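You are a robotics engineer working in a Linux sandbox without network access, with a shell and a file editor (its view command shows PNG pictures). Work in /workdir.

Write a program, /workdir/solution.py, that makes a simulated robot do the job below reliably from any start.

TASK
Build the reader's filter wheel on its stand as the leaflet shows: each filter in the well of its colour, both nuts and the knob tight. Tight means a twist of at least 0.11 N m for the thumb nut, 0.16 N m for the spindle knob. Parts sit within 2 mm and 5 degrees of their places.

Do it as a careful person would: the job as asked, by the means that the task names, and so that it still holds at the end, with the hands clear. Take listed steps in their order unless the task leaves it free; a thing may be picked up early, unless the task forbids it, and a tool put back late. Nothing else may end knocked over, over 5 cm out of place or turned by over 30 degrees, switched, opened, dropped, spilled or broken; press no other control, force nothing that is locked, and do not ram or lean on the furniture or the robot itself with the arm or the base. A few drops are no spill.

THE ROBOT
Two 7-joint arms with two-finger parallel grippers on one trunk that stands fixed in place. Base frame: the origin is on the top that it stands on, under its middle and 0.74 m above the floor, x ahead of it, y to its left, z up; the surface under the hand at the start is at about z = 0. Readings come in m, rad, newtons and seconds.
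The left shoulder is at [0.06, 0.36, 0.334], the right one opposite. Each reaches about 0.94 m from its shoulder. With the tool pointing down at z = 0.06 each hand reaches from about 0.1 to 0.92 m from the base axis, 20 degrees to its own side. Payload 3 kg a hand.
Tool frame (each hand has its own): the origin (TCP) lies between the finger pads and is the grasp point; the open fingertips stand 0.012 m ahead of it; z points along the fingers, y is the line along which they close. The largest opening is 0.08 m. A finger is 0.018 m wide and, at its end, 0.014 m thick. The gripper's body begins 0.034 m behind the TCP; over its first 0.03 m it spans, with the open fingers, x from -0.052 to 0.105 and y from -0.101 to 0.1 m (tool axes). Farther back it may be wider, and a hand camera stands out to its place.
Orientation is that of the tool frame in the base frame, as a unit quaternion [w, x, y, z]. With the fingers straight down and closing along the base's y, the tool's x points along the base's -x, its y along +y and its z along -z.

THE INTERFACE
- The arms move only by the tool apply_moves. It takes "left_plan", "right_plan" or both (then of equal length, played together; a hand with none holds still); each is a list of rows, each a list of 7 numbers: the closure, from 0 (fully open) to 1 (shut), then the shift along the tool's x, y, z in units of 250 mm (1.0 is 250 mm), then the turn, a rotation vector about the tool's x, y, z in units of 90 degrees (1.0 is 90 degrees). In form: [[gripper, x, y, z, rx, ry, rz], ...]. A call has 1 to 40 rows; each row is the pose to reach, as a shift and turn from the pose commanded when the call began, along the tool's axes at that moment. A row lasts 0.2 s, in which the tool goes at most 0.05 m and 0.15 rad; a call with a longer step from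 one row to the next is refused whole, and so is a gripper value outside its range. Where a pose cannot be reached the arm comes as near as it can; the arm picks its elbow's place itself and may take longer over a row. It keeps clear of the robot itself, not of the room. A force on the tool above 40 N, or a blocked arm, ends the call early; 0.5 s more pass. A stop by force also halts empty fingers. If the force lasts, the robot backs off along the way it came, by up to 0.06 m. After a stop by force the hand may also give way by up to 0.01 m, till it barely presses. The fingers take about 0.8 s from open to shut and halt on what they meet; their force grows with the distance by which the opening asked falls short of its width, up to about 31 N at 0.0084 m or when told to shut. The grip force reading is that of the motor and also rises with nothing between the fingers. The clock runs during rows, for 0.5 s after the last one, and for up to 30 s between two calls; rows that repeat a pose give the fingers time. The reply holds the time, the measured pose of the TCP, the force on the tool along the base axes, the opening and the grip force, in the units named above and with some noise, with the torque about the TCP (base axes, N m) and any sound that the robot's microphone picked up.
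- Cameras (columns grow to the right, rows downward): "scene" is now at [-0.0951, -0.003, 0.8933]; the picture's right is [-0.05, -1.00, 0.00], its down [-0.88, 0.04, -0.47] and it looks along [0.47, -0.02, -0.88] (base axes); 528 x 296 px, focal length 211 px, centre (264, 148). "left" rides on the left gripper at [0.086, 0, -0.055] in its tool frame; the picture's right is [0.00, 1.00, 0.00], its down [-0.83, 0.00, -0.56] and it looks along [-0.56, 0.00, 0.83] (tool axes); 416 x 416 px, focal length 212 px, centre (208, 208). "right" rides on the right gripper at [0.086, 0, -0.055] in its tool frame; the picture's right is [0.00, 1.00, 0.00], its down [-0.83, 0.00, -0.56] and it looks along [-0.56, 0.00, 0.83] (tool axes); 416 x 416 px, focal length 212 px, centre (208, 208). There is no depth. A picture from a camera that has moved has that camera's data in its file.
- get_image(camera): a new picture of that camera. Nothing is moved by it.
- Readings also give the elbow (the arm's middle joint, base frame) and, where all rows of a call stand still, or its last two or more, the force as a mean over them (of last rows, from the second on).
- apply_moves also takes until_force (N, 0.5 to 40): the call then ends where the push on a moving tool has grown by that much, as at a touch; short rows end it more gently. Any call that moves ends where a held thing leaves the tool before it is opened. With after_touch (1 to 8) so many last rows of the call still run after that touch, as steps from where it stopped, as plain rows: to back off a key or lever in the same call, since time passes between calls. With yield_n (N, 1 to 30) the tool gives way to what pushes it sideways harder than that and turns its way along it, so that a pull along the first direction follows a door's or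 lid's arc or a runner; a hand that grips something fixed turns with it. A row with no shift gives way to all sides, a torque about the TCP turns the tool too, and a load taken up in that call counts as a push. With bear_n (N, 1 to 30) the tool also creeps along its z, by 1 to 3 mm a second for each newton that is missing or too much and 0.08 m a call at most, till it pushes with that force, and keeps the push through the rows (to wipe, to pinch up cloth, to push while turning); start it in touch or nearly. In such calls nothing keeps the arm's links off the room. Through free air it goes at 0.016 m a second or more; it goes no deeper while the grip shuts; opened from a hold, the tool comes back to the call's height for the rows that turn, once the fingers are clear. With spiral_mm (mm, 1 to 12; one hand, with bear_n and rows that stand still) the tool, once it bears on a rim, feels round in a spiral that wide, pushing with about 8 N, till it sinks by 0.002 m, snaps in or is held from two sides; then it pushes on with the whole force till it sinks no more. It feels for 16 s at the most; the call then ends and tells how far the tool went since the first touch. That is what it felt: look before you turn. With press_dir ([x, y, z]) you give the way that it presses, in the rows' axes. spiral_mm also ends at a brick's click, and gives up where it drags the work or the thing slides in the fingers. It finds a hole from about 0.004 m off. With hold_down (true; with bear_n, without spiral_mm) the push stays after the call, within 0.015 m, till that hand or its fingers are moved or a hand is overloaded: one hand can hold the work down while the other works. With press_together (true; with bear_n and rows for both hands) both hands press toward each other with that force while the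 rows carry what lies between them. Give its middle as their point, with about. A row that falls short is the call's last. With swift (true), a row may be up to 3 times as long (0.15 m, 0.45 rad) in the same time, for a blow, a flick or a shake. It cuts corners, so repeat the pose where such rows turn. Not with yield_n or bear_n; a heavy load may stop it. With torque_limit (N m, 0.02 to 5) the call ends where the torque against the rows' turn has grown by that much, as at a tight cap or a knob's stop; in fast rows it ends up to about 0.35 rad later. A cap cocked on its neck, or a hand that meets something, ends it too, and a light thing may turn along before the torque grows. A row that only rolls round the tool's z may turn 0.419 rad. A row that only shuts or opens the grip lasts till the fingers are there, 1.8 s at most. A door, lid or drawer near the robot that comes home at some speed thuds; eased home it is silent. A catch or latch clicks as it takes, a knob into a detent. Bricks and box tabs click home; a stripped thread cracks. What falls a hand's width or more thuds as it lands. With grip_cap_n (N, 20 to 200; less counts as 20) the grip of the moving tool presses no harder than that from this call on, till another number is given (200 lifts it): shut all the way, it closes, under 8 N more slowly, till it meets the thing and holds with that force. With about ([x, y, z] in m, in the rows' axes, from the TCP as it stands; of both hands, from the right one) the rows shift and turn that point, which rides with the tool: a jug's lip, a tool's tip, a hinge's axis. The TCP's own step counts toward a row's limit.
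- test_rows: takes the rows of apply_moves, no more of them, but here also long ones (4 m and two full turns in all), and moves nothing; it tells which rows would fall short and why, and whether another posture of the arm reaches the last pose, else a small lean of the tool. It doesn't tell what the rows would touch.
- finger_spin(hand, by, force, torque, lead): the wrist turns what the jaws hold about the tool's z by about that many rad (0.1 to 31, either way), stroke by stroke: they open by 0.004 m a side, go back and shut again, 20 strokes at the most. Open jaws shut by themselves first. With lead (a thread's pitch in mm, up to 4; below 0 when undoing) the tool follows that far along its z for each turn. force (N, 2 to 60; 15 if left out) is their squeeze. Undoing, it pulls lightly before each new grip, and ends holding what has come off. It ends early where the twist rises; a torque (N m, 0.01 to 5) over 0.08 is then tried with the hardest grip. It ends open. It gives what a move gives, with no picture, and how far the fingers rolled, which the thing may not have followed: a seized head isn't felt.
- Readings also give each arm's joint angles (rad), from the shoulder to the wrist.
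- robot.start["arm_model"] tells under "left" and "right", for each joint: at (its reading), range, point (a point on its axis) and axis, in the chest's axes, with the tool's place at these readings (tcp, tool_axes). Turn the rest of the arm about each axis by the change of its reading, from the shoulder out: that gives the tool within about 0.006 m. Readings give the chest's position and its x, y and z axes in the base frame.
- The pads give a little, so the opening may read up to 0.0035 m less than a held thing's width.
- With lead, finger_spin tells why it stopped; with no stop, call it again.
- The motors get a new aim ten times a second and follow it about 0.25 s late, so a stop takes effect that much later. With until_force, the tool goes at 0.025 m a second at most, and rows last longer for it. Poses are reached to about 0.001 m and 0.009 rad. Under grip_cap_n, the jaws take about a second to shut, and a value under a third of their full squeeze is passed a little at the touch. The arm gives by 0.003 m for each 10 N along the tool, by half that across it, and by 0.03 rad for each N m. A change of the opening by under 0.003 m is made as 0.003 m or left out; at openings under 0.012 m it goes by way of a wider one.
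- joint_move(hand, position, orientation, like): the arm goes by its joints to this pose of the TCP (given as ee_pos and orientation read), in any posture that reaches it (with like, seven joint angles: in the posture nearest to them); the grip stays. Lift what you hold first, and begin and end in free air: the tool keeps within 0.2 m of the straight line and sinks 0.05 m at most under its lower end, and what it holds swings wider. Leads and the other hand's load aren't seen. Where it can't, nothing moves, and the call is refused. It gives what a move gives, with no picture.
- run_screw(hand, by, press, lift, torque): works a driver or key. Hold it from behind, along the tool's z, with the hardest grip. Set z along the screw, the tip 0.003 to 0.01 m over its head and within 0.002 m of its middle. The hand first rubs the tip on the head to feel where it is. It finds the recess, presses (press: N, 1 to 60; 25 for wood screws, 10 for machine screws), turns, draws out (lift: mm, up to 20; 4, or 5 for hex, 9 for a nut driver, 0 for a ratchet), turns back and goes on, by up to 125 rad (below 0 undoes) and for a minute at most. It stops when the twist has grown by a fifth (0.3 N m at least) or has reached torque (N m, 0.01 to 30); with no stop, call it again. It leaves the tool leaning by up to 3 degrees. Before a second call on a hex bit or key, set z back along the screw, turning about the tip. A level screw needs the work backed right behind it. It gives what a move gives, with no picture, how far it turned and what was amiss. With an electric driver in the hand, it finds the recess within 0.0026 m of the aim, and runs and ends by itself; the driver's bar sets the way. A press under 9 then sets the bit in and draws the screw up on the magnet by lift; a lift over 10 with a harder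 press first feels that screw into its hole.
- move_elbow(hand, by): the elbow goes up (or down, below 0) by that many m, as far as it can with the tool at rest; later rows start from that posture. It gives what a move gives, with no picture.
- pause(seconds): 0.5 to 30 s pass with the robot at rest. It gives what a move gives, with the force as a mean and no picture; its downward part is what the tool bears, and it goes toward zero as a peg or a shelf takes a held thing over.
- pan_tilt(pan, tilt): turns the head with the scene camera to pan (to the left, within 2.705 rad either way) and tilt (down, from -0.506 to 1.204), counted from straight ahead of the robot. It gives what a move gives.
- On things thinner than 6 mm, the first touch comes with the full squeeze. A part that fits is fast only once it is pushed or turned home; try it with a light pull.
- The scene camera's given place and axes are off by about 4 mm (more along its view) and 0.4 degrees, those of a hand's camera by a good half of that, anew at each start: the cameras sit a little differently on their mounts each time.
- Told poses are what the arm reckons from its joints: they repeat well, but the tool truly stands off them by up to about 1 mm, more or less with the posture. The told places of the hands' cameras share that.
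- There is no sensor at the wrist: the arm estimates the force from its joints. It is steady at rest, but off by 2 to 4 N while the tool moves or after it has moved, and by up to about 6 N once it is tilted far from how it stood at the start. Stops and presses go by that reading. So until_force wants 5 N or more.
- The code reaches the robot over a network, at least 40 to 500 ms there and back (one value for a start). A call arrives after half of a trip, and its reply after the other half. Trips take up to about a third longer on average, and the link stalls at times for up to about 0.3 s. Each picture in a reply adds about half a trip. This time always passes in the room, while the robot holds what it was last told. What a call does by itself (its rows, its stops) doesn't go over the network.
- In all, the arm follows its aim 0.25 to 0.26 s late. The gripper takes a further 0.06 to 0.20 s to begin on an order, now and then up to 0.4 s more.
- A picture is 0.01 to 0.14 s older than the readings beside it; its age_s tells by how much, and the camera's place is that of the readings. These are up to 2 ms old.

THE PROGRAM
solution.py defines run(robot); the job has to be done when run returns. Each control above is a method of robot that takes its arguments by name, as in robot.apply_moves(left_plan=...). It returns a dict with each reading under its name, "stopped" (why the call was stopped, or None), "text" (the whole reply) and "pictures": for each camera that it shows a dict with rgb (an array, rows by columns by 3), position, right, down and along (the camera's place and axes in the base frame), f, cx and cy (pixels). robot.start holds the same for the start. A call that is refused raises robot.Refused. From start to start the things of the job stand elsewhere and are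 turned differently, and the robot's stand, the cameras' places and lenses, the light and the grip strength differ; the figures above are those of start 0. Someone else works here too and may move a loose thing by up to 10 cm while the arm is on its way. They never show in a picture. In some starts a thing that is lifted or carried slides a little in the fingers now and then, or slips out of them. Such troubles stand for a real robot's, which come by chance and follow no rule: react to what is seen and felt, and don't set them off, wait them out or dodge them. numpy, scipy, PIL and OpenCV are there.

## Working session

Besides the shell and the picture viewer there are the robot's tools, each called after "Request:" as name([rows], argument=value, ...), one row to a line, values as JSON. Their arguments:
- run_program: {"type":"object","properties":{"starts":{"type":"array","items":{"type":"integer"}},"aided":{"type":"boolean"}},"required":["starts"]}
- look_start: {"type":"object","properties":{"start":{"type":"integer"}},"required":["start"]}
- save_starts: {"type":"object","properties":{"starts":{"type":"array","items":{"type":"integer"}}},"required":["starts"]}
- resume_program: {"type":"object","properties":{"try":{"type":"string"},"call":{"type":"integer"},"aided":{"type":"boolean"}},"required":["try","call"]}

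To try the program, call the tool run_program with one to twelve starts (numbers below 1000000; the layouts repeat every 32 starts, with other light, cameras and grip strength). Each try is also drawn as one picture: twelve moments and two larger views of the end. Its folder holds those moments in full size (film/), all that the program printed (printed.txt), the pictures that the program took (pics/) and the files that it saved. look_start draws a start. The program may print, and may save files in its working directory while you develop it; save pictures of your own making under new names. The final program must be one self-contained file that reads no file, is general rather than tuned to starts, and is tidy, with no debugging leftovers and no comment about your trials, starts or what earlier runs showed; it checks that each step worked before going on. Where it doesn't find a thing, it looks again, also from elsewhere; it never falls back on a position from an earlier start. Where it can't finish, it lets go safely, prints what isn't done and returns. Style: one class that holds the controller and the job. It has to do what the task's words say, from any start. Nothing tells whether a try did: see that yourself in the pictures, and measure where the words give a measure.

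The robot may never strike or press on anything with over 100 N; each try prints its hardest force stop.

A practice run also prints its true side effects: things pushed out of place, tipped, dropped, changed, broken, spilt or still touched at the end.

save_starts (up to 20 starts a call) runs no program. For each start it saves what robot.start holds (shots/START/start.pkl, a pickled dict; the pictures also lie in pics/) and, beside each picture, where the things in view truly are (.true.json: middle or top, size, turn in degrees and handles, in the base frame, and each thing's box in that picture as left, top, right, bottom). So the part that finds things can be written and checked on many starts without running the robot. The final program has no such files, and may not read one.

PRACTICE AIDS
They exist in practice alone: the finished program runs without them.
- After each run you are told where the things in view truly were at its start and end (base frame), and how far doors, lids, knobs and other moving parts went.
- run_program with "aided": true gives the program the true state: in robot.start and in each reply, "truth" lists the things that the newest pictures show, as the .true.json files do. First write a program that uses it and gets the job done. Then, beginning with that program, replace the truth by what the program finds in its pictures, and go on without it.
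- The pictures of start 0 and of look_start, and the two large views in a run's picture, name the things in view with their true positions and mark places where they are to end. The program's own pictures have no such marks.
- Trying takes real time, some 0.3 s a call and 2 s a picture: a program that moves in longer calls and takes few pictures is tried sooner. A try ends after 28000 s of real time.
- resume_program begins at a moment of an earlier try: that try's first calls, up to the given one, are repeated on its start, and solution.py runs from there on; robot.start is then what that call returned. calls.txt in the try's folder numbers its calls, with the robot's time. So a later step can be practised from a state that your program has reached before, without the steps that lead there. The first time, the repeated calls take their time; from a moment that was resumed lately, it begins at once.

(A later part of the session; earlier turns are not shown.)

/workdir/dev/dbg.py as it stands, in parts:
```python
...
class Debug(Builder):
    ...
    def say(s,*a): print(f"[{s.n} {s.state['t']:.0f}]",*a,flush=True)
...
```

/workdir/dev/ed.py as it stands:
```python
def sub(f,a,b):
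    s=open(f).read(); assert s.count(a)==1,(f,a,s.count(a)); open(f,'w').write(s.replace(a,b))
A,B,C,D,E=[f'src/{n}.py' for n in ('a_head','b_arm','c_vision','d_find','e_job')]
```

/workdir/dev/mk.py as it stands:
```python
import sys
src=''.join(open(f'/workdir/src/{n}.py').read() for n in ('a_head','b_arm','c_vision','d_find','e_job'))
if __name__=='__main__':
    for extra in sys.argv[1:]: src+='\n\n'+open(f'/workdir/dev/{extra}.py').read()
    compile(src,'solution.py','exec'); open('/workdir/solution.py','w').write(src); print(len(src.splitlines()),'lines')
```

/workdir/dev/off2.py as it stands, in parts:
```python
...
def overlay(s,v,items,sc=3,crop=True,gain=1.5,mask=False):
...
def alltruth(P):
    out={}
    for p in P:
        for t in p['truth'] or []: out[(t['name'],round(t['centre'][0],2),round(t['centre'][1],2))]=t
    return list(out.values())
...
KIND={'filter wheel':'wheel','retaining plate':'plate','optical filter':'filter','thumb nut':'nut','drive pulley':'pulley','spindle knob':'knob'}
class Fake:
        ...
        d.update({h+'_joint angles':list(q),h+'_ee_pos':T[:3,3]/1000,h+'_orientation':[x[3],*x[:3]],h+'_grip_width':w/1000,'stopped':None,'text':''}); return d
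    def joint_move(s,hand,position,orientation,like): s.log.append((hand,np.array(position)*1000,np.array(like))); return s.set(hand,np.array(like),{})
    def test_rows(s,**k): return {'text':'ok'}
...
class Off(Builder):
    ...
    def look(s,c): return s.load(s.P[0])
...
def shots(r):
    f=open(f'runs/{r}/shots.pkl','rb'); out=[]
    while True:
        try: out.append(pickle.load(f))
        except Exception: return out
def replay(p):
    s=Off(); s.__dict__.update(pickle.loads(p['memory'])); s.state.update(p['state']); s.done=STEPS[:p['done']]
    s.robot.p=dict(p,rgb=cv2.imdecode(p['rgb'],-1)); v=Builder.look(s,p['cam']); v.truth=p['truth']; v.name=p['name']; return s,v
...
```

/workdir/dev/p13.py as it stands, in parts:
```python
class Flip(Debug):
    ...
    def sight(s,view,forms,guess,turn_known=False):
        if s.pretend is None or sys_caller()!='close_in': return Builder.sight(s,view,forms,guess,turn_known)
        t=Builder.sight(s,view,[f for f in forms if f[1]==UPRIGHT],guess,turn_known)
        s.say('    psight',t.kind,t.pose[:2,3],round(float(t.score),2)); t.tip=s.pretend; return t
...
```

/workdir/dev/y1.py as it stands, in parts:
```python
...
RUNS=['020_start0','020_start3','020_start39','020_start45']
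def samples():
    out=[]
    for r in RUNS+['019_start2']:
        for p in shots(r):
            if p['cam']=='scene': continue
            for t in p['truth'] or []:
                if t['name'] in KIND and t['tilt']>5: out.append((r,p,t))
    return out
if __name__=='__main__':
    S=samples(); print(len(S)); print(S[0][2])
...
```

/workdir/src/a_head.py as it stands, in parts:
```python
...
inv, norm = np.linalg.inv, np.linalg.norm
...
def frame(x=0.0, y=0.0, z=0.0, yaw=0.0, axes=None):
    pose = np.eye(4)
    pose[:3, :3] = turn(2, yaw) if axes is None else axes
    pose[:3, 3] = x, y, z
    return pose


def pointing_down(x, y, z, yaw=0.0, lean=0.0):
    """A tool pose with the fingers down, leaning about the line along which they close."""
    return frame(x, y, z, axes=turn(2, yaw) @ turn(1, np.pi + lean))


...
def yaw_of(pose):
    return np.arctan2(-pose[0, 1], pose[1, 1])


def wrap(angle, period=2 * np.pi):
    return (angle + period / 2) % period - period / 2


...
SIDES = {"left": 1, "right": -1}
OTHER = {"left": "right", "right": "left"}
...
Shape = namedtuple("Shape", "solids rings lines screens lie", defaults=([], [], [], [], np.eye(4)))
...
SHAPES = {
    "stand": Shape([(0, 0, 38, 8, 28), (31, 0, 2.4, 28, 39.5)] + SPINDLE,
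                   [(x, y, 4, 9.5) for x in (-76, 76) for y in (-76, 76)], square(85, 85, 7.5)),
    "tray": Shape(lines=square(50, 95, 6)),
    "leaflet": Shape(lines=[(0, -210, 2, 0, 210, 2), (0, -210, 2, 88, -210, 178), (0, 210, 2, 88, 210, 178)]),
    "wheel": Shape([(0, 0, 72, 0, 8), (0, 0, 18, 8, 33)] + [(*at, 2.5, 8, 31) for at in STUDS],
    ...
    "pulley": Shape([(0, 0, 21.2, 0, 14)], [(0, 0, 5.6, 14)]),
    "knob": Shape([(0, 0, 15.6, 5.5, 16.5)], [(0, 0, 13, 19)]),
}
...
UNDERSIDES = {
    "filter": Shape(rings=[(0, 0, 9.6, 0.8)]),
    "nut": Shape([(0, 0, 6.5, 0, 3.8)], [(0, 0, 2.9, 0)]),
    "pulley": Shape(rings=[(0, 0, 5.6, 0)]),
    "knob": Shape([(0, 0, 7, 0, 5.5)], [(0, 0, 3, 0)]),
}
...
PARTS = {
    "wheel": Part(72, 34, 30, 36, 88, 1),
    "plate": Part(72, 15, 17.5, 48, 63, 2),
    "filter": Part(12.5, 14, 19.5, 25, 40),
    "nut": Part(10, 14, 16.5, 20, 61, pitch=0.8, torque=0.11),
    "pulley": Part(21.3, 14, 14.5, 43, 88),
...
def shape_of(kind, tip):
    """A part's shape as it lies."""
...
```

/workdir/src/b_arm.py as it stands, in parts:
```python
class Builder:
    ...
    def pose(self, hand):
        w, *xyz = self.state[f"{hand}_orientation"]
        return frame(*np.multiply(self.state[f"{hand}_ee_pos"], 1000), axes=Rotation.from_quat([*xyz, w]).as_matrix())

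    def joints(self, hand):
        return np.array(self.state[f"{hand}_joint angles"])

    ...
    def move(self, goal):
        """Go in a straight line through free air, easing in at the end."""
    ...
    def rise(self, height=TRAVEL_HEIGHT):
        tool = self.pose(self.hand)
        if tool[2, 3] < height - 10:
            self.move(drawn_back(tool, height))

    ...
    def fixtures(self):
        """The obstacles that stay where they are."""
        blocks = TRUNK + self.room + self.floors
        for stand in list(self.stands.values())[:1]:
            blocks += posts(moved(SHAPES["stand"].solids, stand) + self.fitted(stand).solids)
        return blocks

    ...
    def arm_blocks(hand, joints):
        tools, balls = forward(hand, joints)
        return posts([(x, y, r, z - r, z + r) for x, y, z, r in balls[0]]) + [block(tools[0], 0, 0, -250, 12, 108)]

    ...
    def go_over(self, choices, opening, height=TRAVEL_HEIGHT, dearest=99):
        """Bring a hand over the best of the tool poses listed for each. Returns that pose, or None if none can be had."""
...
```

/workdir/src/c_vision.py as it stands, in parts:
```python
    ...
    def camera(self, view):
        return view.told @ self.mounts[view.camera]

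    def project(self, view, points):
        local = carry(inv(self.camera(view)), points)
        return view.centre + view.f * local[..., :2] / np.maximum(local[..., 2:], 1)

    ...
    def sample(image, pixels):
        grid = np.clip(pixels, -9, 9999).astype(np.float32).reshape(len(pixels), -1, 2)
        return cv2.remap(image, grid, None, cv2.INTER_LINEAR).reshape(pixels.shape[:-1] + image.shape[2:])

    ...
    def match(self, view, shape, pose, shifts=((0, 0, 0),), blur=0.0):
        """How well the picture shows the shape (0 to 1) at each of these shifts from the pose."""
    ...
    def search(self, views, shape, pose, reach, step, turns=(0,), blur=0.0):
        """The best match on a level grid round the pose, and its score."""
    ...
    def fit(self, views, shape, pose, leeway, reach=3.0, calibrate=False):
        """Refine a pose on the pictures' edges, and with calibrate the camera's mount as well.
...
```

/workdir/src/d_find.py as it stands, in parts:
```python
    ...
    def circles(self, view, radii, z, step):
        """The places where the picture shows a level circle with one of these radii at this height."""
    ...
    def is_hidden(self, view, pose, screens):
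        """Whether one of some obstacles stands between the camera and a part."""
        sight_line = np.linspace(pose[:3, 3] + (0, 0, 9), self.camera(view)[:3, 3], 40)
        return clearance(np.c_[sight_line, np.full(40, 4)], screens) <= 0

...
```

View /workdir/v/y3.png

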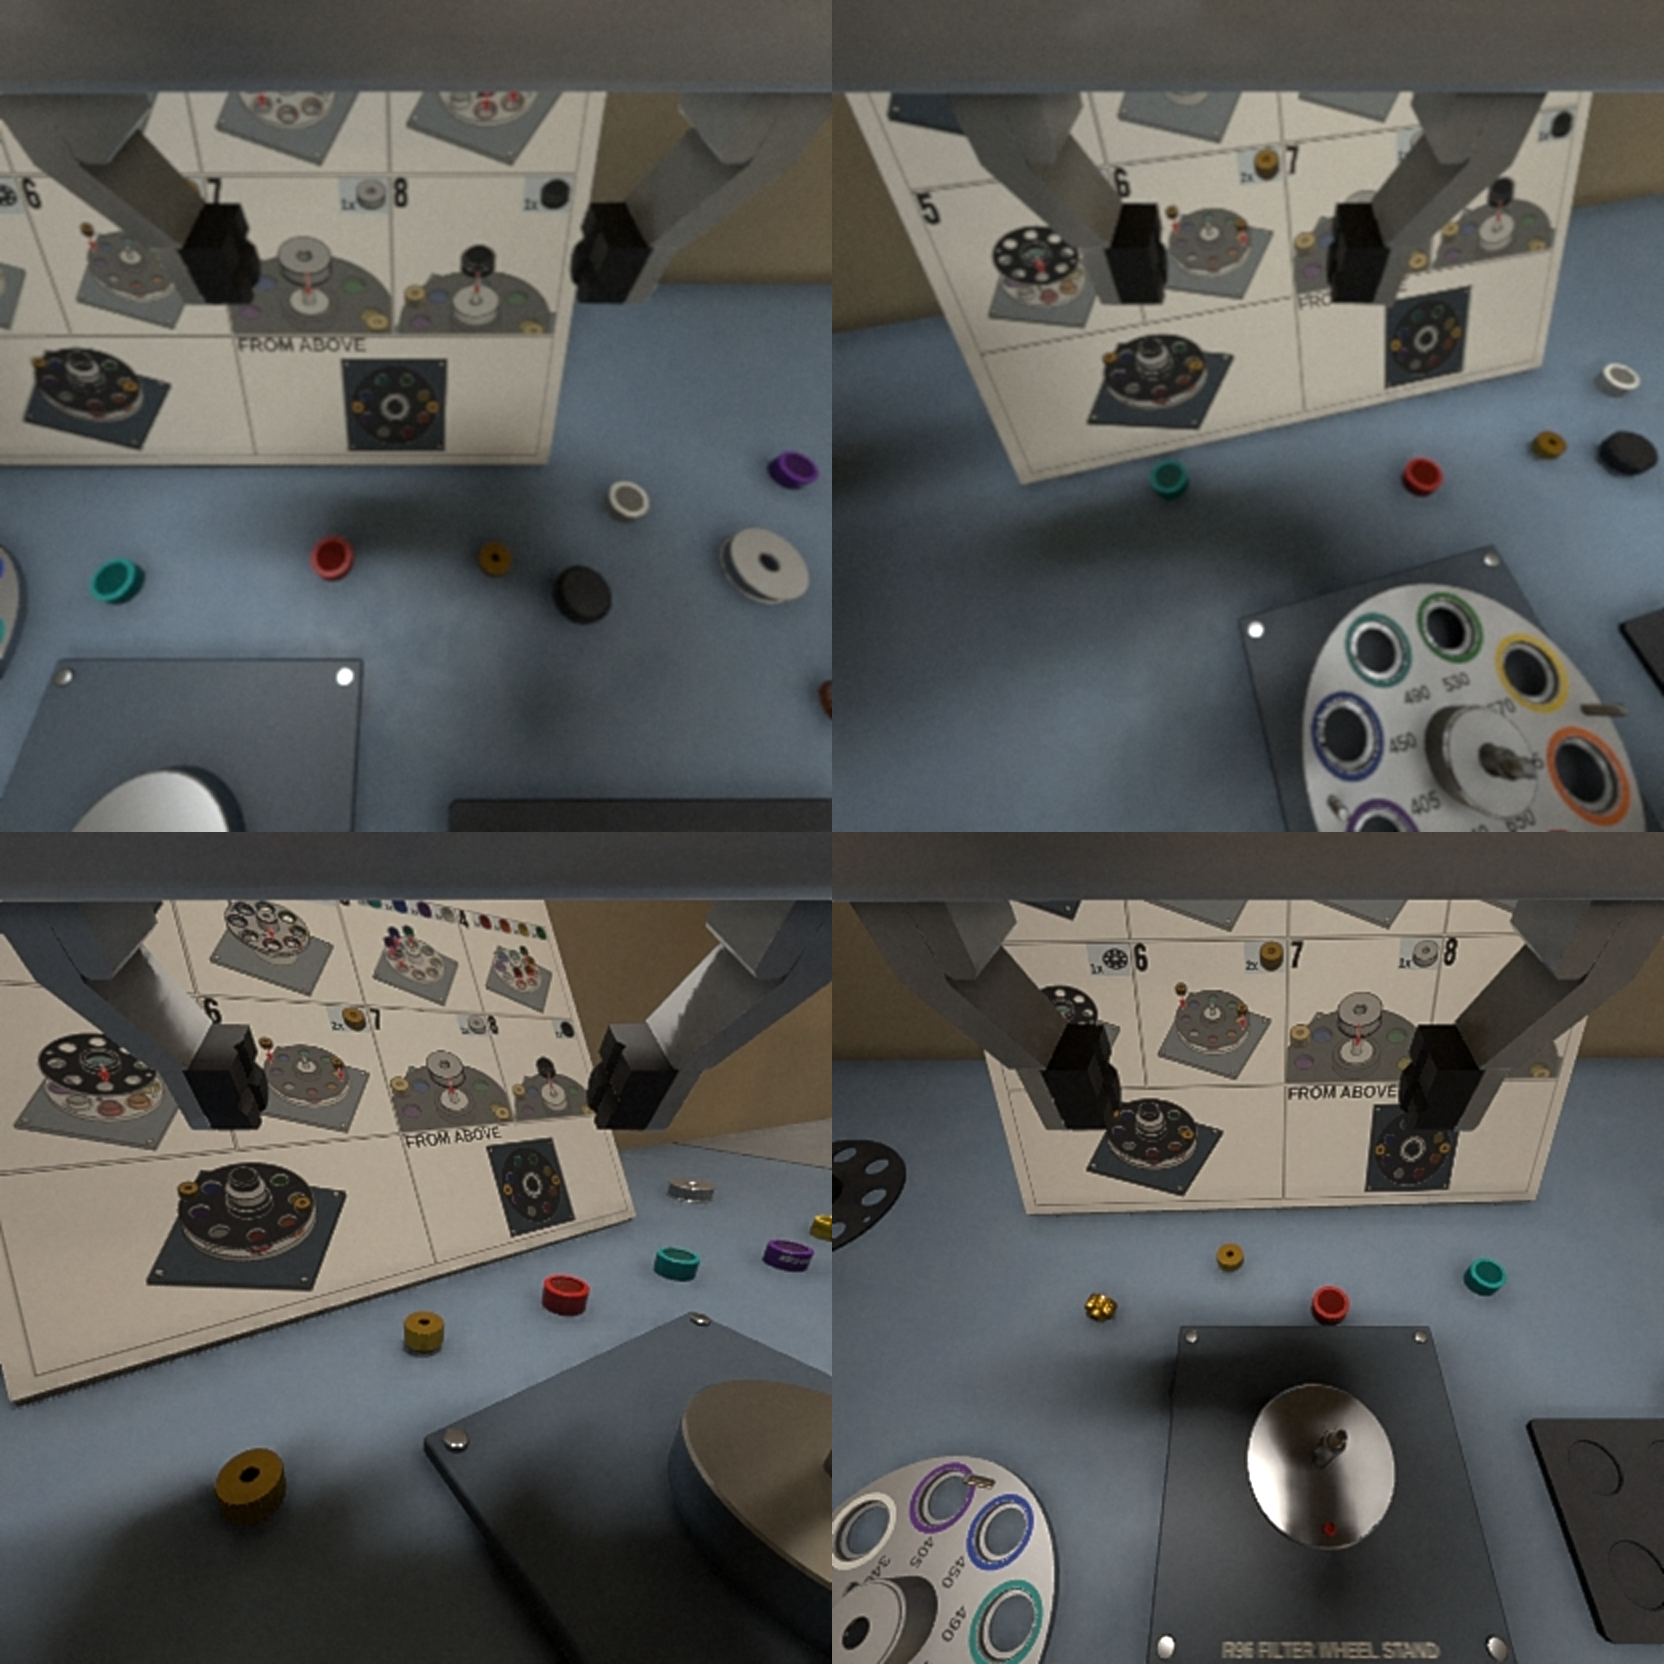

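```bash
cd /workdir && cat > dev/res.py <<'EOF'
# res.py run n : writes dev/_mem.py with the memory at the last picture up to call n
exec(open('dev/off2.py').read())
import base64,zlib
p=[p for p in shots(sys.argv[1]) if p['n']<=int(sys.argv[2])][-1]
m=pickle.loads(p['memory']); print(p['n'],p['name'],p['tag'],p['done'],m['hand'],m['held'])
T=alltruth([q for q in shots(sys.argv[1]) if p['n']-25<=q['n']<=p['n']])
open('dev/_mem.py','w').write(f"import base64,zlib\nMEMORY=pickle.loads(zlib.decompress(base64.b64decode({base64.b64encode(zlib.compress(p['memory']))!r})))\nDONE={p['done']}\nN0={int(sys.argv[2])}\nTRUTH={T!r}\n")
EOF
cat > dev/p14.py <<'EOF'
def run(robot):
    s=Debug(robot); s.__dict__.update(MEMORY); s.n=N0; s.hand='right'
    s.loose=[SimpleNamespace(kind=KIND[t['name']],tip=0,pose=frame(*np.array(t['centre'][:2])*1000,0),tint=0j,trust=1,t=t) for t in TRUTH if t['name'] in KIND]
    every=list(s.loose); ups=0
    for th in every:
        t=th.t
        if t['tilt']<5:
            if th.kind!='filter' or ups>1: continue
            ups+=1
        s.tag=f"{th.kind} {t['tilt']}"; s.say(s.tag,t['centre'])
        s.loose=[u for u in every if u is not th]
        for k in range(4):
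            try:
                tool=s.go_over({h:[th.pose@pointing_down(0,0,55,k*np.pi/2+d) for d in (0,.3,-.3)] for h in SIDES},80,dearest=8)
                if tool is None: continue
                s.look(s.hand); s.move(tool); s.look(s.hand); s.rise()
            except Setback as e: s.say(e); s.rise()
EOF
python3 dev/res.py 020_start3 194 && python3 dev/mk.py dbg _mem p14; tail -2 runs/020_start3/calls.txt
```

```text
193 look_from views 0 left None
1265 lines
193 363.2 s get_image
194 365.9 s joint_move
```

Request:
resume_program(try="020_start3", call=194, aided=true)

```text
start 3: the program ran to its end; ended at 562 s after 153 calls; force stops 0; side effects: none; picture: runs/021_start3/film.png
truly, at the start (base frame, m): filter wheel middle [0.137, 0.195, 0.017], turned 135.0 degrees; optical filter middle [0.211, -0.029, 0.007], turned 5.0 degrees; optical filter middle [0.462, -0.125, 0.007], turned -73.0 degrees; optical filter middle [0.132, -0.164, 0.007], turned 11.0 degrees; optical filter middle [0.394, -0.317, 0.007], turned 8.0 degrees; optical filter middle [0.147, 0.019, 0.007], turned -154.0 degrees; optical filter middle [0.4, -0.126, 0.007], turned -49.0 degrees; optical filter middle [0.458, 0.022, 0.007], turned -17.0 degrees; optical filter middle [0.411, 0.21, 0.007], turned -121.0 degrees; retaining plate middle [0.43, 0.456, 0.008], turned 31.0 degrees; drive pulley middle [0.214, -0.335, 0.007], turned -74.0 degrees; spindle knob middle [0.463, -0.301, 0.01], turned -120.0 degrees; leaflet middle [0.615, 0.04, 0.133], turned -90.0 degrees; filter holder middle [0.305, -0.18, 0.004], turned -90.0 degrees
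truly, at the end (base frame, m): filter wheel middle [0.137, 0.195, 0.017], turned 135.0 degrees; optical filter middle [0.231, -0.061, 0.007], turned 132.0 degrees; optical filter middle [0.494, -0.055, 0.007], turned 55.0 degrees; optical filter middle [0.112, -0.164, 0.013], turned 94.0 degrees; optical filter middle [0.147, 0.019, 0.007], turned -154.0 degrees; optical filter middle [0.4, -0.126, 0.007], turned -49.0 degrees; optical filter middle [0.458, 0.022, 0.007], turned -17.0 degrees; optical filter middle [0.233, 0.259, 0.007], turned -72.0 degrees; retaining plate middle [0.43, 0.456, 0.008], turned 31.0 degrees; drive pulley middle [0.331, -0.373, 0.022], turned 91.0 degrees; thumb nut middle [0.103, -0.096, 0.007], turned 173.0 degrees; spindle knob middle [0.419, -0.241, 0.016], turned 0.0 degrees; leaflet middle [0.616, 0.04, 0.133], turned -90.0 degrees; filter holder middle [0.305, -0.18, 0.004], turned -90.0 degrees
[194 366] filter 180 [0.231, -0.061, 0.007]
[218 397] filter 90 [0.112, -0.164, 0.013]
[237 419] filter 90 [0.48, -0.36, 0.013]
[262 452] filter 0 [0.147, 0.019, 0.007]
[268 462] filter 0 [0.4, -0.126, 0.007]
[269 466]    posture off [ 0.73  0.   -0.72 -0.    0.03  0.01 -0.02]
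[275 472]    posture off [ 0.69  0.   -0.69 -0.    0.03 -0.   -0.02]
[281 479]    posture off [ 0.6   0.   -0.6  -0.    0.02  0.01 -0.01]
[287 490]    posture off [ 0.5   0.   -0.5  -0.    0.02  0.01 -0.01]
[292 494] filter 180 [0.233, 0.259, 0.007]
[317 522] pulley 90 [0.331, -0.373, 0.022]
[317 522] knob 90 [0.419, -0.241, 0.016]
[341 556] filter 180 [0.494, -0.055, 0.007]
```

```bash
cd /workdir && cat > dev/y2.py <<'EOF'
exec(open('dev/off2.py').read())
ims=[]
for r in ['021_start3']:
    for p in shots(r):
        for t in p['truth'] or []:
            if t['name'] in KIND:
                c=np.array(t['centre'])*1000; eye=np.array(p['position'])*1000; d=norm(c-eye)
                if d>150 or norm(c[:2]-np.array(p['state'][p['cam']+'_ee_pos'][:2])*1000)>10: continue
                s,v=replay(p); u=s.project(v,c)
                h=int(212*(PARTS[KIND[t['name']]].radius+6)/d*1.1); im=cv2.getRectSubPix(v.rgb,(2*h,2*h),tuple(map(float,u))); im=im[::-1,::-1]
                im=cv2.resize(np.clip(im*min(4,200/np.percentile(im,98)),0,255).astype(np.uint8),(240,240),interpolation=cv2.INTER_CUBIC)
                el=np.degrees(np.arcsin((eye-c)[2]/d)); az=np.degrees(np.arctan2(*(eye-c)[1::-1]))-t['yaw']
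                cv2.putText(im,f"{r[9:]} {p['n']} d{d:.0f} t{t['tilt']} a{wrap(az,360):.0f}",(2,235),0,.45,(255,255,0)); ims.append(im)
print(len(ims)); ims+=[ims[0]*0]*(-len(ims)%6)
cv2.imwrite('v/y2.png',np.vstack([np.hstack(ims[i:i+6]) for i in range(0,len(ims),6)])[...,::-1])
EOF
python3 dev/y2.py
```

```text
25
```

View /workdir/v/y2.png

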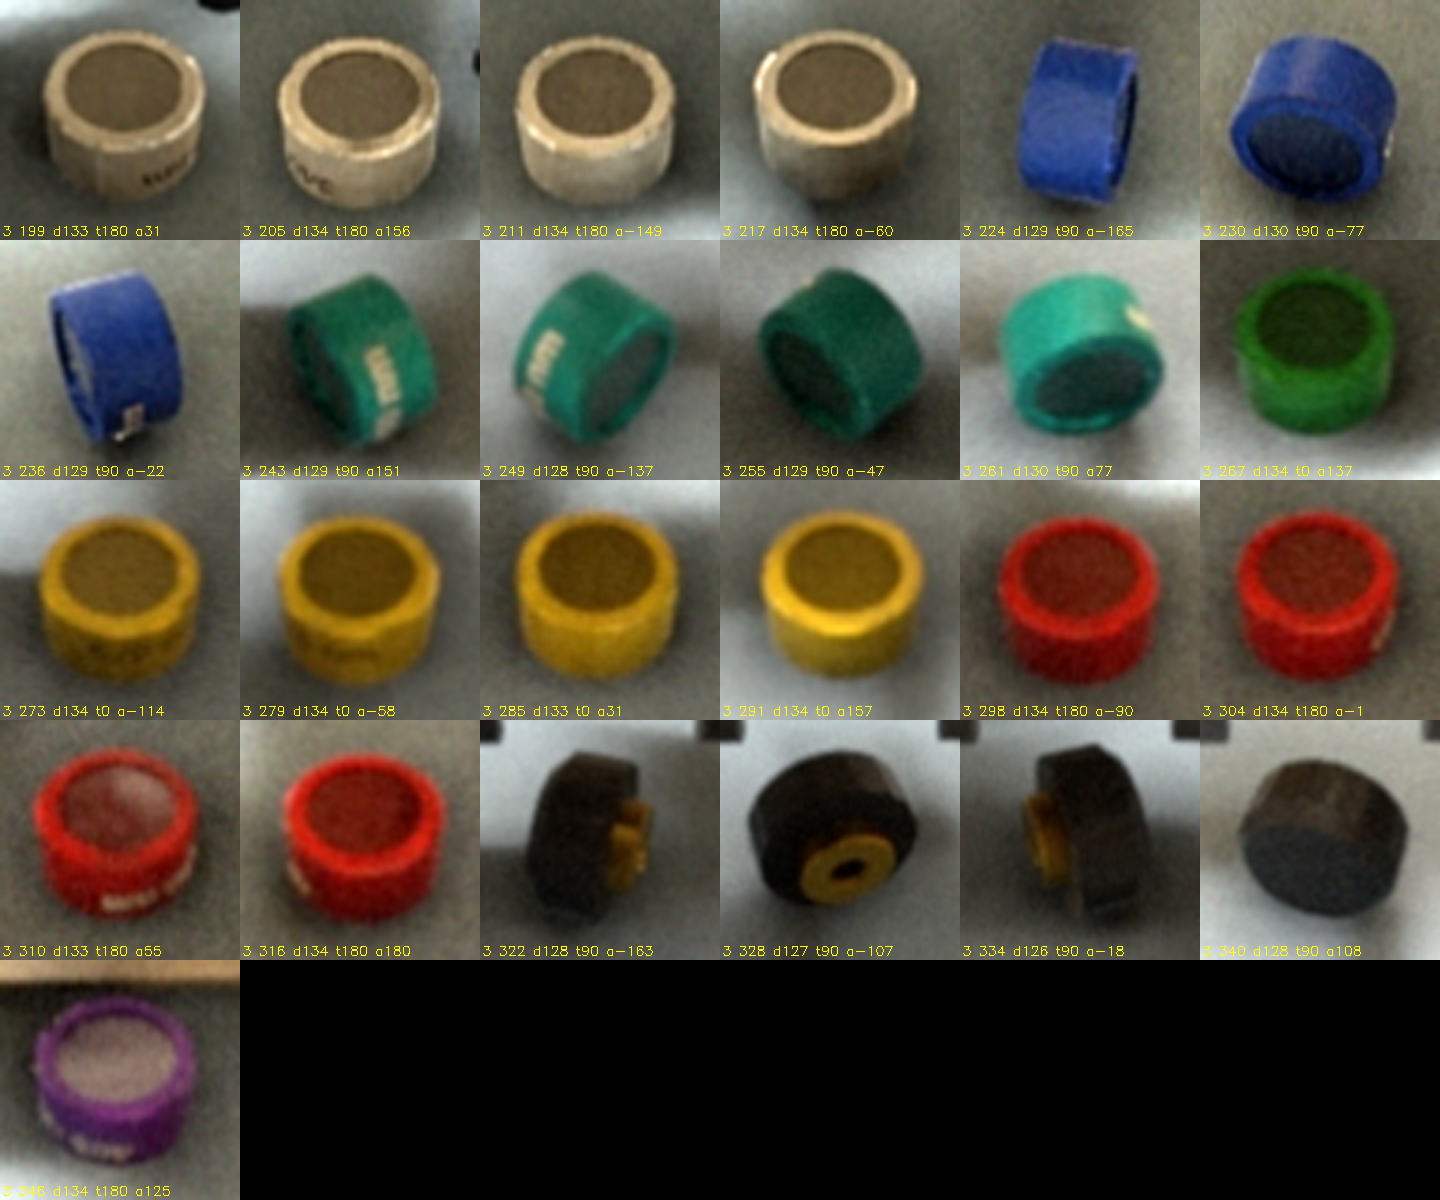

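```bash
cd /workdir && cat > dev/y4.py <<'EOF'
exec(open('dev/y1.py').read().split("if __name__")[0])
RUNS+=['021_start3']
def near(dmax,kinds=None):
    for r,p,t in samples():
        c=np.array(t['centre'])*1000; eye=np.array(p['position'])*1000; d=norm(c-eye); k=KIND[t['name']]
        if d>dmax or d<60 or (kinds and k not in kinds) or t['tilt'] not in (90,180): continue
        s,v=replay(p); u=s.project(v,c)
        if u.min()<25 or u.max()>390 or s.sample(v.free,u[None,None])<.9 or c[2]>25: continue
        yield r,p,t,s,v,k,c,d
if __name__=='__main__':
    ims=[]
    for r,p,t,s,v,k,c,d in near(float(sys.argv[1]),sys.argv[2:]):
        tip=t['tilt']//90; g=frame(*c[:2],0)
        th=s.sight(v,[(k,tip)],g); alt=[s.sight(v,[(k,q)],g).score for q in (0,1,2)]
        im=overlay(s,v,[(shape_of(k,tip),th.pose)],sc=6,gain=2); im=cv2.resize(im,(300,300))
        cv2.putText(im,f"{r[9:]} {p['n']} d{d:.0f}",(2,295),0,.5,(255,255,0)); ims.append(im)
        print(r,p['n'],k,tip,round(d),(th.pose[:2,3]-c[:2]).round(1),'yaw',round(np.degrees(yaw_of(th.pose))),t['yaw'],np.round(alt,2))
    ims=ims[:25]; ims+=[ims[0]*0]*(-len(ims)%5)
    cv2.imwrite('v/y4.png',np.vstack([np.hstack(ims[i:i+5]) for i in range(0,len(ims),5)])[...,::-1])
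EOF
python3 dev/y4.py 215 nut knob pulley
```

```text
020_start0 70 knob 1 153 [-1.9  2.9] yaw -60 -150.0 [0.4  0.76 0.33]
020_start3 83 pulley 1 206 [-0.8 -0.3] yaw 0 91.0 [0.26 0.63 0.25]
020_start3 86 knob 1 203 [-2.2  0.5] yaw 89 0.0 [0.32 0.57 0.27]
020_start3 88 knob 1 122 [-2.7  1.6] yaw 91 0.0 [0.08 0.45 0.06]
020_start3 134 knob 1 209 [-0.4 -1.1] yaw 91 0.0 [0.53 0.73 0.43]
020_start45 76 knob 1 159 [-0.6  0.5] yaw 90 -180.0 [0.3  0.58 0.26]
020_start45 78 knob 1 62 [-0.6  0.2] yaw 89 -180.0 [0.12 0.55 0.13]
020_start45 106 nut 1 186 [ 1.9 -2.3] yaw -169 12.0 [0.49 0.39 0.44]
020_start45 108 nut 1 108 [0.4 0. ] yaw -78 12.0 [0.43 0.5  0.39]
020_start45 110 nut 1 89 [-0.   0.1] yaw -78 12.0 [0.29 0.56 0.34]
020_start45 135 nut 1 178 [-0.4  0.2] yaw -76 -169.0 [0.51 0.49 0.44]
020_start45 137 nut 1 95 [-0.2  0.2] yaw -76 -169.0 [0.42 0.58 0.22]
020_start45 139 nut 1 72 [-0.   0.1] yaw -74 -169.0 [0.32 0.45 0.25]
021_start3 241 knob 1 207 [-1.3  2.7] yaw -90 0.0 [0.58 0.78 0.49]
021_start3 283 knob 1 200 [-0.9 -0.5] yaw 91 0.0 [0.47 0.67 0.4 ]
021_start3 320 knob 1 189 [-1.   0.2] yaw 93 0.0 [0.33 0.52 0.29]
021_start3 322 knob 1 128 [0.1 0.4] yaw 91 0.0 [0.2  0.46 0.16]
021_start3 326 knob 1 189 [-1.1  3.4] yaw -90 0.0 [0.7  0.72 0.36]
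021_start3 328 knob 1 127 [-0.9  3.6] yaw -90 0.0 [0.44 0.69 0.27]
021_start3 332 knob 1 189 [-1.5  0.2] yaw 88 0.0 [0.31 0.49 0.23]
021_start3 334 knob 1 126 [-1.5  0.2] yaw 90 0.0 [0.22 0.45 0.2 ]
021_start3 338 knob 1 188 [-0.9 -0.5] yaw 89 0.0 [0.65 0.66 0.52]
021_start3 340 knob 1 128 [-0.7 -0.8] yaw 91 0.0 [0.52 0.72 0.3 ]
019_start2 328 nut 2 196 [-1.4  0.8] yaw 0 98.0 [0.81 0.47 0.7 ]
019_start2 330 nut 2 122 [-1.8  0.6] yaw 0 98.0 [0.59 0.34 0.76]
019_start2 332 nut 2 107 [-2.2  0.4] yaw 0 98.0 [0.48 0.37 0.77]
```

View /workdir/v/y4.png

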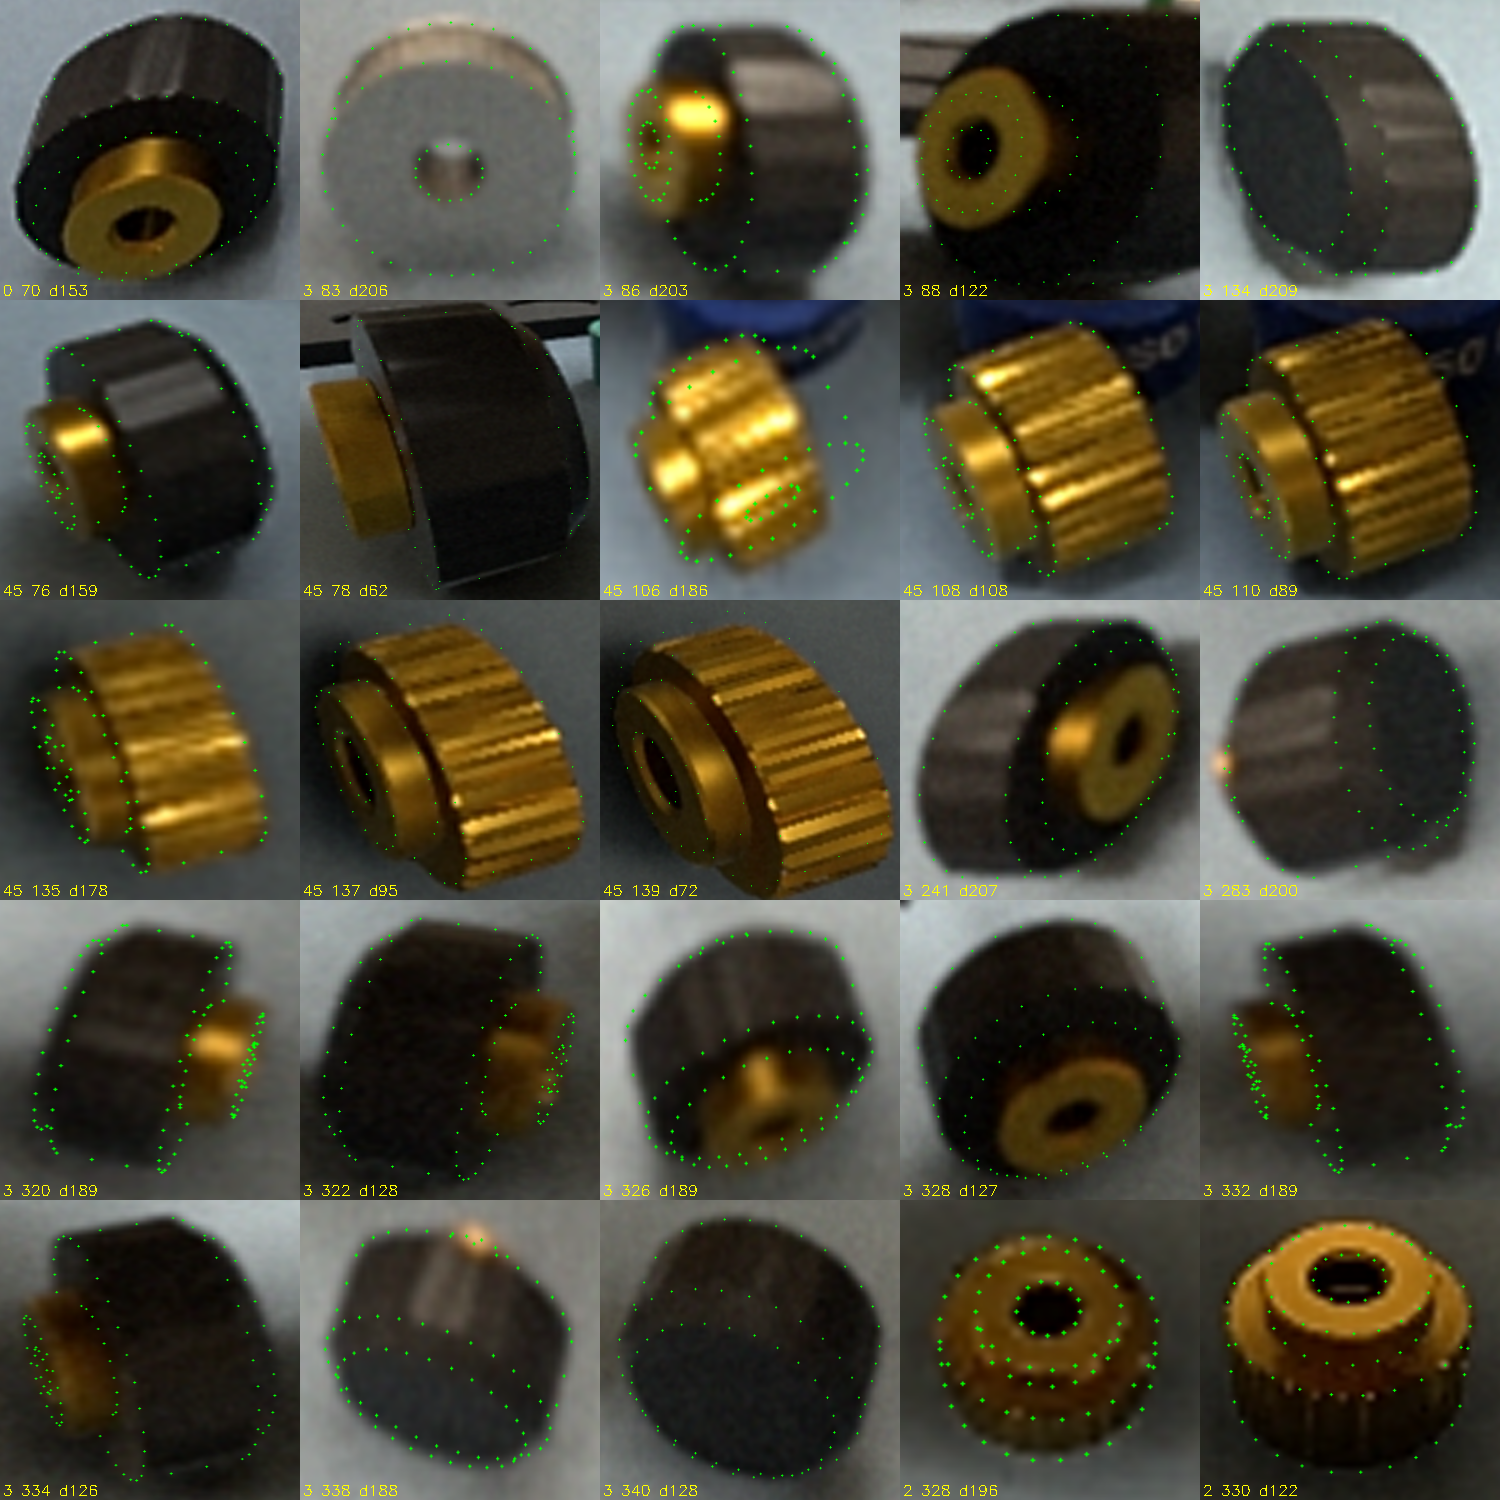

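```bash
cd /workdir && cat > dev/y5.py <<'EOF'
exec(open('dev/y4.py').read().split("if __name__")[0])
from scipy.optimize import minimize
YAW={('020_start0','knob'):-60,('020_start3','knob'):90,('021_start3','knob'):90,('020_start45','knob'):90,('020_start45','nut'):-77,('019_start2','nut'):0}
def tune(k,x0,make):
    D=[x for x in near(210,[k]) if (x[0],k) in YAW]
    def cost(x,show=False):
        SHAPES[k],UNDERSIDES[k]=make(*x); out=[]
        for r,p,t,s,v,_,c,d in D:
            tip=t['tilt']//90; S=shape_of(k,tip)
            ys=[YAW[r,k]]+([YAW[r,k]+180] if show else [])
            o=[]
            for y in ys:
                g=frame(*c[:2],0,np.radians(y)); q=s.fit([v],S,s.search([v],S,g,2,1)[0],(3,3,0,0,0,.1),reach=2); o.append(s.match(v,S,q)[0])
            out.append(o[0])
            if show: print('  ',r,p['n'],np.round(o,2))
        return -np.mean(out)
    x=np.array(x0,float); best=cost(x); print(x,best)
    for h in (1,.5,.25):
        for rep in range(2):
            for i in range(len(x)):
                for sg in (1,-1):
                    y=x.copy(); y[i]+=sg*h; c=cost(y)
                    if c<best: x,best=y,c
        print(x,best)
    cost(x,True)
tune('knob',[15.6,5.5,16.5,13,19,9,0,3],lambda R,a,b,r,t,h,z,q:(Shape([(0,0,R,a,b)],[(0,0,r,t)]),Shape([(0,0,h,z,a)],[(0,0,q,z)])))
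tune('nut',[10,3.8,14.3,7,0,2.9],lambda R,a,b,h,z,q:(Shape([(0,0,R,a,b)],[(0,0,2.9,b)]),Shape([(0,0,h,z,a)],[(0,0,q,z)])))
EOF
time python3 dev/y5.py
```

```text
Traceback (most recent call last):
  File "/workdir/dev/y5.py", line 1, in <module>
    exec(open('dev/y4.py').read().split("if __name__")[0])
    ~~~~^^^^^^^^^^^^^^^^^^^^^^^^^^^^^^^^^^^^^^^^^^^^^^^^^^
  File "<string>", line 1
    exec(open('dev/y1.py').read().split("
                                        ^
SyntaxError: unterminated string literal (detected at line 1)

real	0m0.060s
user	0m0.060s
sys	0m0.000s
```

```bash
cd /workdir && sed -i "1s/.*/exec(open('dev\/y4.py').read().split('\\\\nif __name__')[0])/" dev/y5.py && head -1 dev/y5.py && time python3 dev/y5.py
```

```text
exec(open('dev/y4.py').read().split('\nif __name__')[0])
[15.6  5.5 16.5 13.  19.   9.   0.   3. ] -0.6265276477580926
[15.6  4.5 16.5 13.  19.   9.   0.   3. ] -0.6357630391016137
[15.6  5.  16.5 13.  19.   9.   0.   3.5] -0.6461252677276719
[15.6   5.   16.5  13.   19.    9.    0.    3.25] -0.6469441959125077
   020_start0 70 [0.77 0.83]
   020_start3 86 [0.62 0.52]
   020_start3 88 [0.65 0.29]
   020_start3 134 [0.73 0.52]
   020_start45 76 [0.6 0.3]
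   020_start45 78 [0.69 0.2 ]
   021_start3 241 [0.84 0.78]
   021_start3 283 [0.67 0.5 ]
   021_start3 320 [0.51 0.3 ]
   021_start3 322 [0.46 0.31]
   021_start3 326 [0.74 0.72]
   021_start3 328 [0.78 0.69]
   021_start3 332 [0.47 0.23]
   021_start3 334 [0.42 0.3 ]
   021_start3 338 [0.67 0.48]
   021_start3 340 [0.72 0.46]
[10.   3.8 14.3  7.   0.   2.9] -0.5997037164869159
[10.   3.8 14.3  7.   0.   3.9] -0.6120475392995499
[ 9.5  3.8 14.3  6.5  0.   3.4] -0.633433693999009
[ 9.75  3.8  14.3   6.5   0.    3.4 ] -0.6398300346463692
   020_start45 106 [0.52 0.33]
   020_start45 108 [0.5  0.22]
   020_start45 110 [0.59 0.27]
   020_start45 135 [0.51 0.25]
   020_start45 137 [0.67 0.25]
   020_start45 139 [0.71 0.23]
   019_start2 328 [0.72 0.72]
   019_start2 330 [0.76 0.76]
   019_start2 332 [0.78 0.78]
real	0m32.679s
user	0m32.360s
sys	0m0.469s
```

```bash
cd /workdir && python3 - <<'EOF'
exec(open('dev/ed.py').read())
sub(A,'"nut": Shape([(0, 0, 6.5, 0, 3.8)], [(0, 0, 2.9, 0)])','"nut": Shape([(0, 0, 6.6, 0, 3.8)], [(0, 0, 3.4, 0)])')
sub(A,'"knob": Shape([(0, 0, 7, 0, 5.5)], [(0, 0, 3, 0)])','"knob": Shape([(0, 0, 9, 0, 5.2)], [(0, 0, 3.3, 0)])')
sub(A,'(0, 0, 15.6, 5.5, 16.5)','(0, 0, 15.6, 5.2, 16.5)')
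EOF
cat > dev/y6.py <<'EOF'
exec(open('dev/y4.py').read().split('\nif __name__')[0])
for r,p,t,s,v,k,c,d in near(450):
    if d<170: continue
    R=PARTS[k].radius; tip=t['tilt']//90
    if s.is_hidden(v,frame(*c[:2],0),s.fixtures()+s.arm_blocks(OTHER[v.camera],v.joints[OTHER[v.camera]])): continue
    out=[]
    for radii,z in (([10,12.5,16,21.3],14),([R*.7,R*.85,R],R),([R*.6,R*.8,R,R*1.2],R)):
        C=s.circles(v,radii,z,1.25); e=norm(C-c[:2],axis=1); out.append(f'{e.min():5.1f}/{len(C):3d}')
    g=frame(*c[:2],0); alt=[s.sight(v,[(k,q)],g) for q in (0,1,2)]; el=np.degrees(np.arcsin((s.camera(v)[2,3]-c[2])/d))
    print(r[4:],p['n'],k,tip,round(d),round(el),*out,np.round([a.score for a in alt],2),(alt[tip].pose[:2,3]-c[:2]).round(),round(wrap(np.degrees(yaw_of(alt[1].pose))-t['yaw']-90,180)) if tip==1 else '')
EOF
time python3 dev/y6.py > /tmp/y6.txt; sort -k3,4 -k5n /tmp/y6.txt | awk 'NR%2==0' | cut -c1-120; wc -l /tmp/y6.txt
```

```text
start0 168 filter 1 309 58   4.5/ 67   6.2/ 73   8.0/ 88 [0.37 0.38 0.37] [ 2. -1.] 0
start0 66 knob 1 269 54   0.8/ 18   0.5/ 17   0.5/ 18 [0.67 0.74 0.51] [-0.  1.] 1
start0 136 knob 1 366 51   2.5/ 70   1.4/ 64   1.4/ 77 [0.6  0.75 0.46] [ 0. -1.] 1
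start0 107 nut 1 292 81   3.1/ 70   2.0/111   2.0/143 [0.51 0.41 0.39] [ 2. -1.] -1
start0 84 pulley 1 261 54   6.1/ 27   6.2/ 21   4.6/ 21 [0.44 0.67 0.44] [-0. -0.] 0
start0 136 pulley 1 311 63  11.6/ 70  16.5/ 46   8.4/ 59 [0.37 0.72 0.37] [-0. -2.] -1
13 /tmp/y6.txt/workdir/dev/y6.py:9: RuntimeWarning: invalid value encountered in arcsin
  g=frame(*c[:2],0); alt=[s.sight(v,[(k,q)],g) for q in (0,1,2)]; el=np.degrees(np.arcsin((s.camera(v)[2,3]-c[2])/d))
Traceback (most recent call last):
  File "/workdir/dev/y6.py", line 10, in <module>
    print(r[4:],p['n'],k,tip,round(d),round(el),*out,np.round([a.score for a in alt],2),(alt[tip].pose[:2,3]-c[:2]).round(),round(wrap(np.degrees(yaw_of(alt[1].pose))-t['yaw']-90,180)) if tip==1 else '')
                                      ~~~~~^^^^
ValueError: cannot convert float NaN to integer

real	0m11.113s
user	0m10.985s
sys	0m0.619s
```

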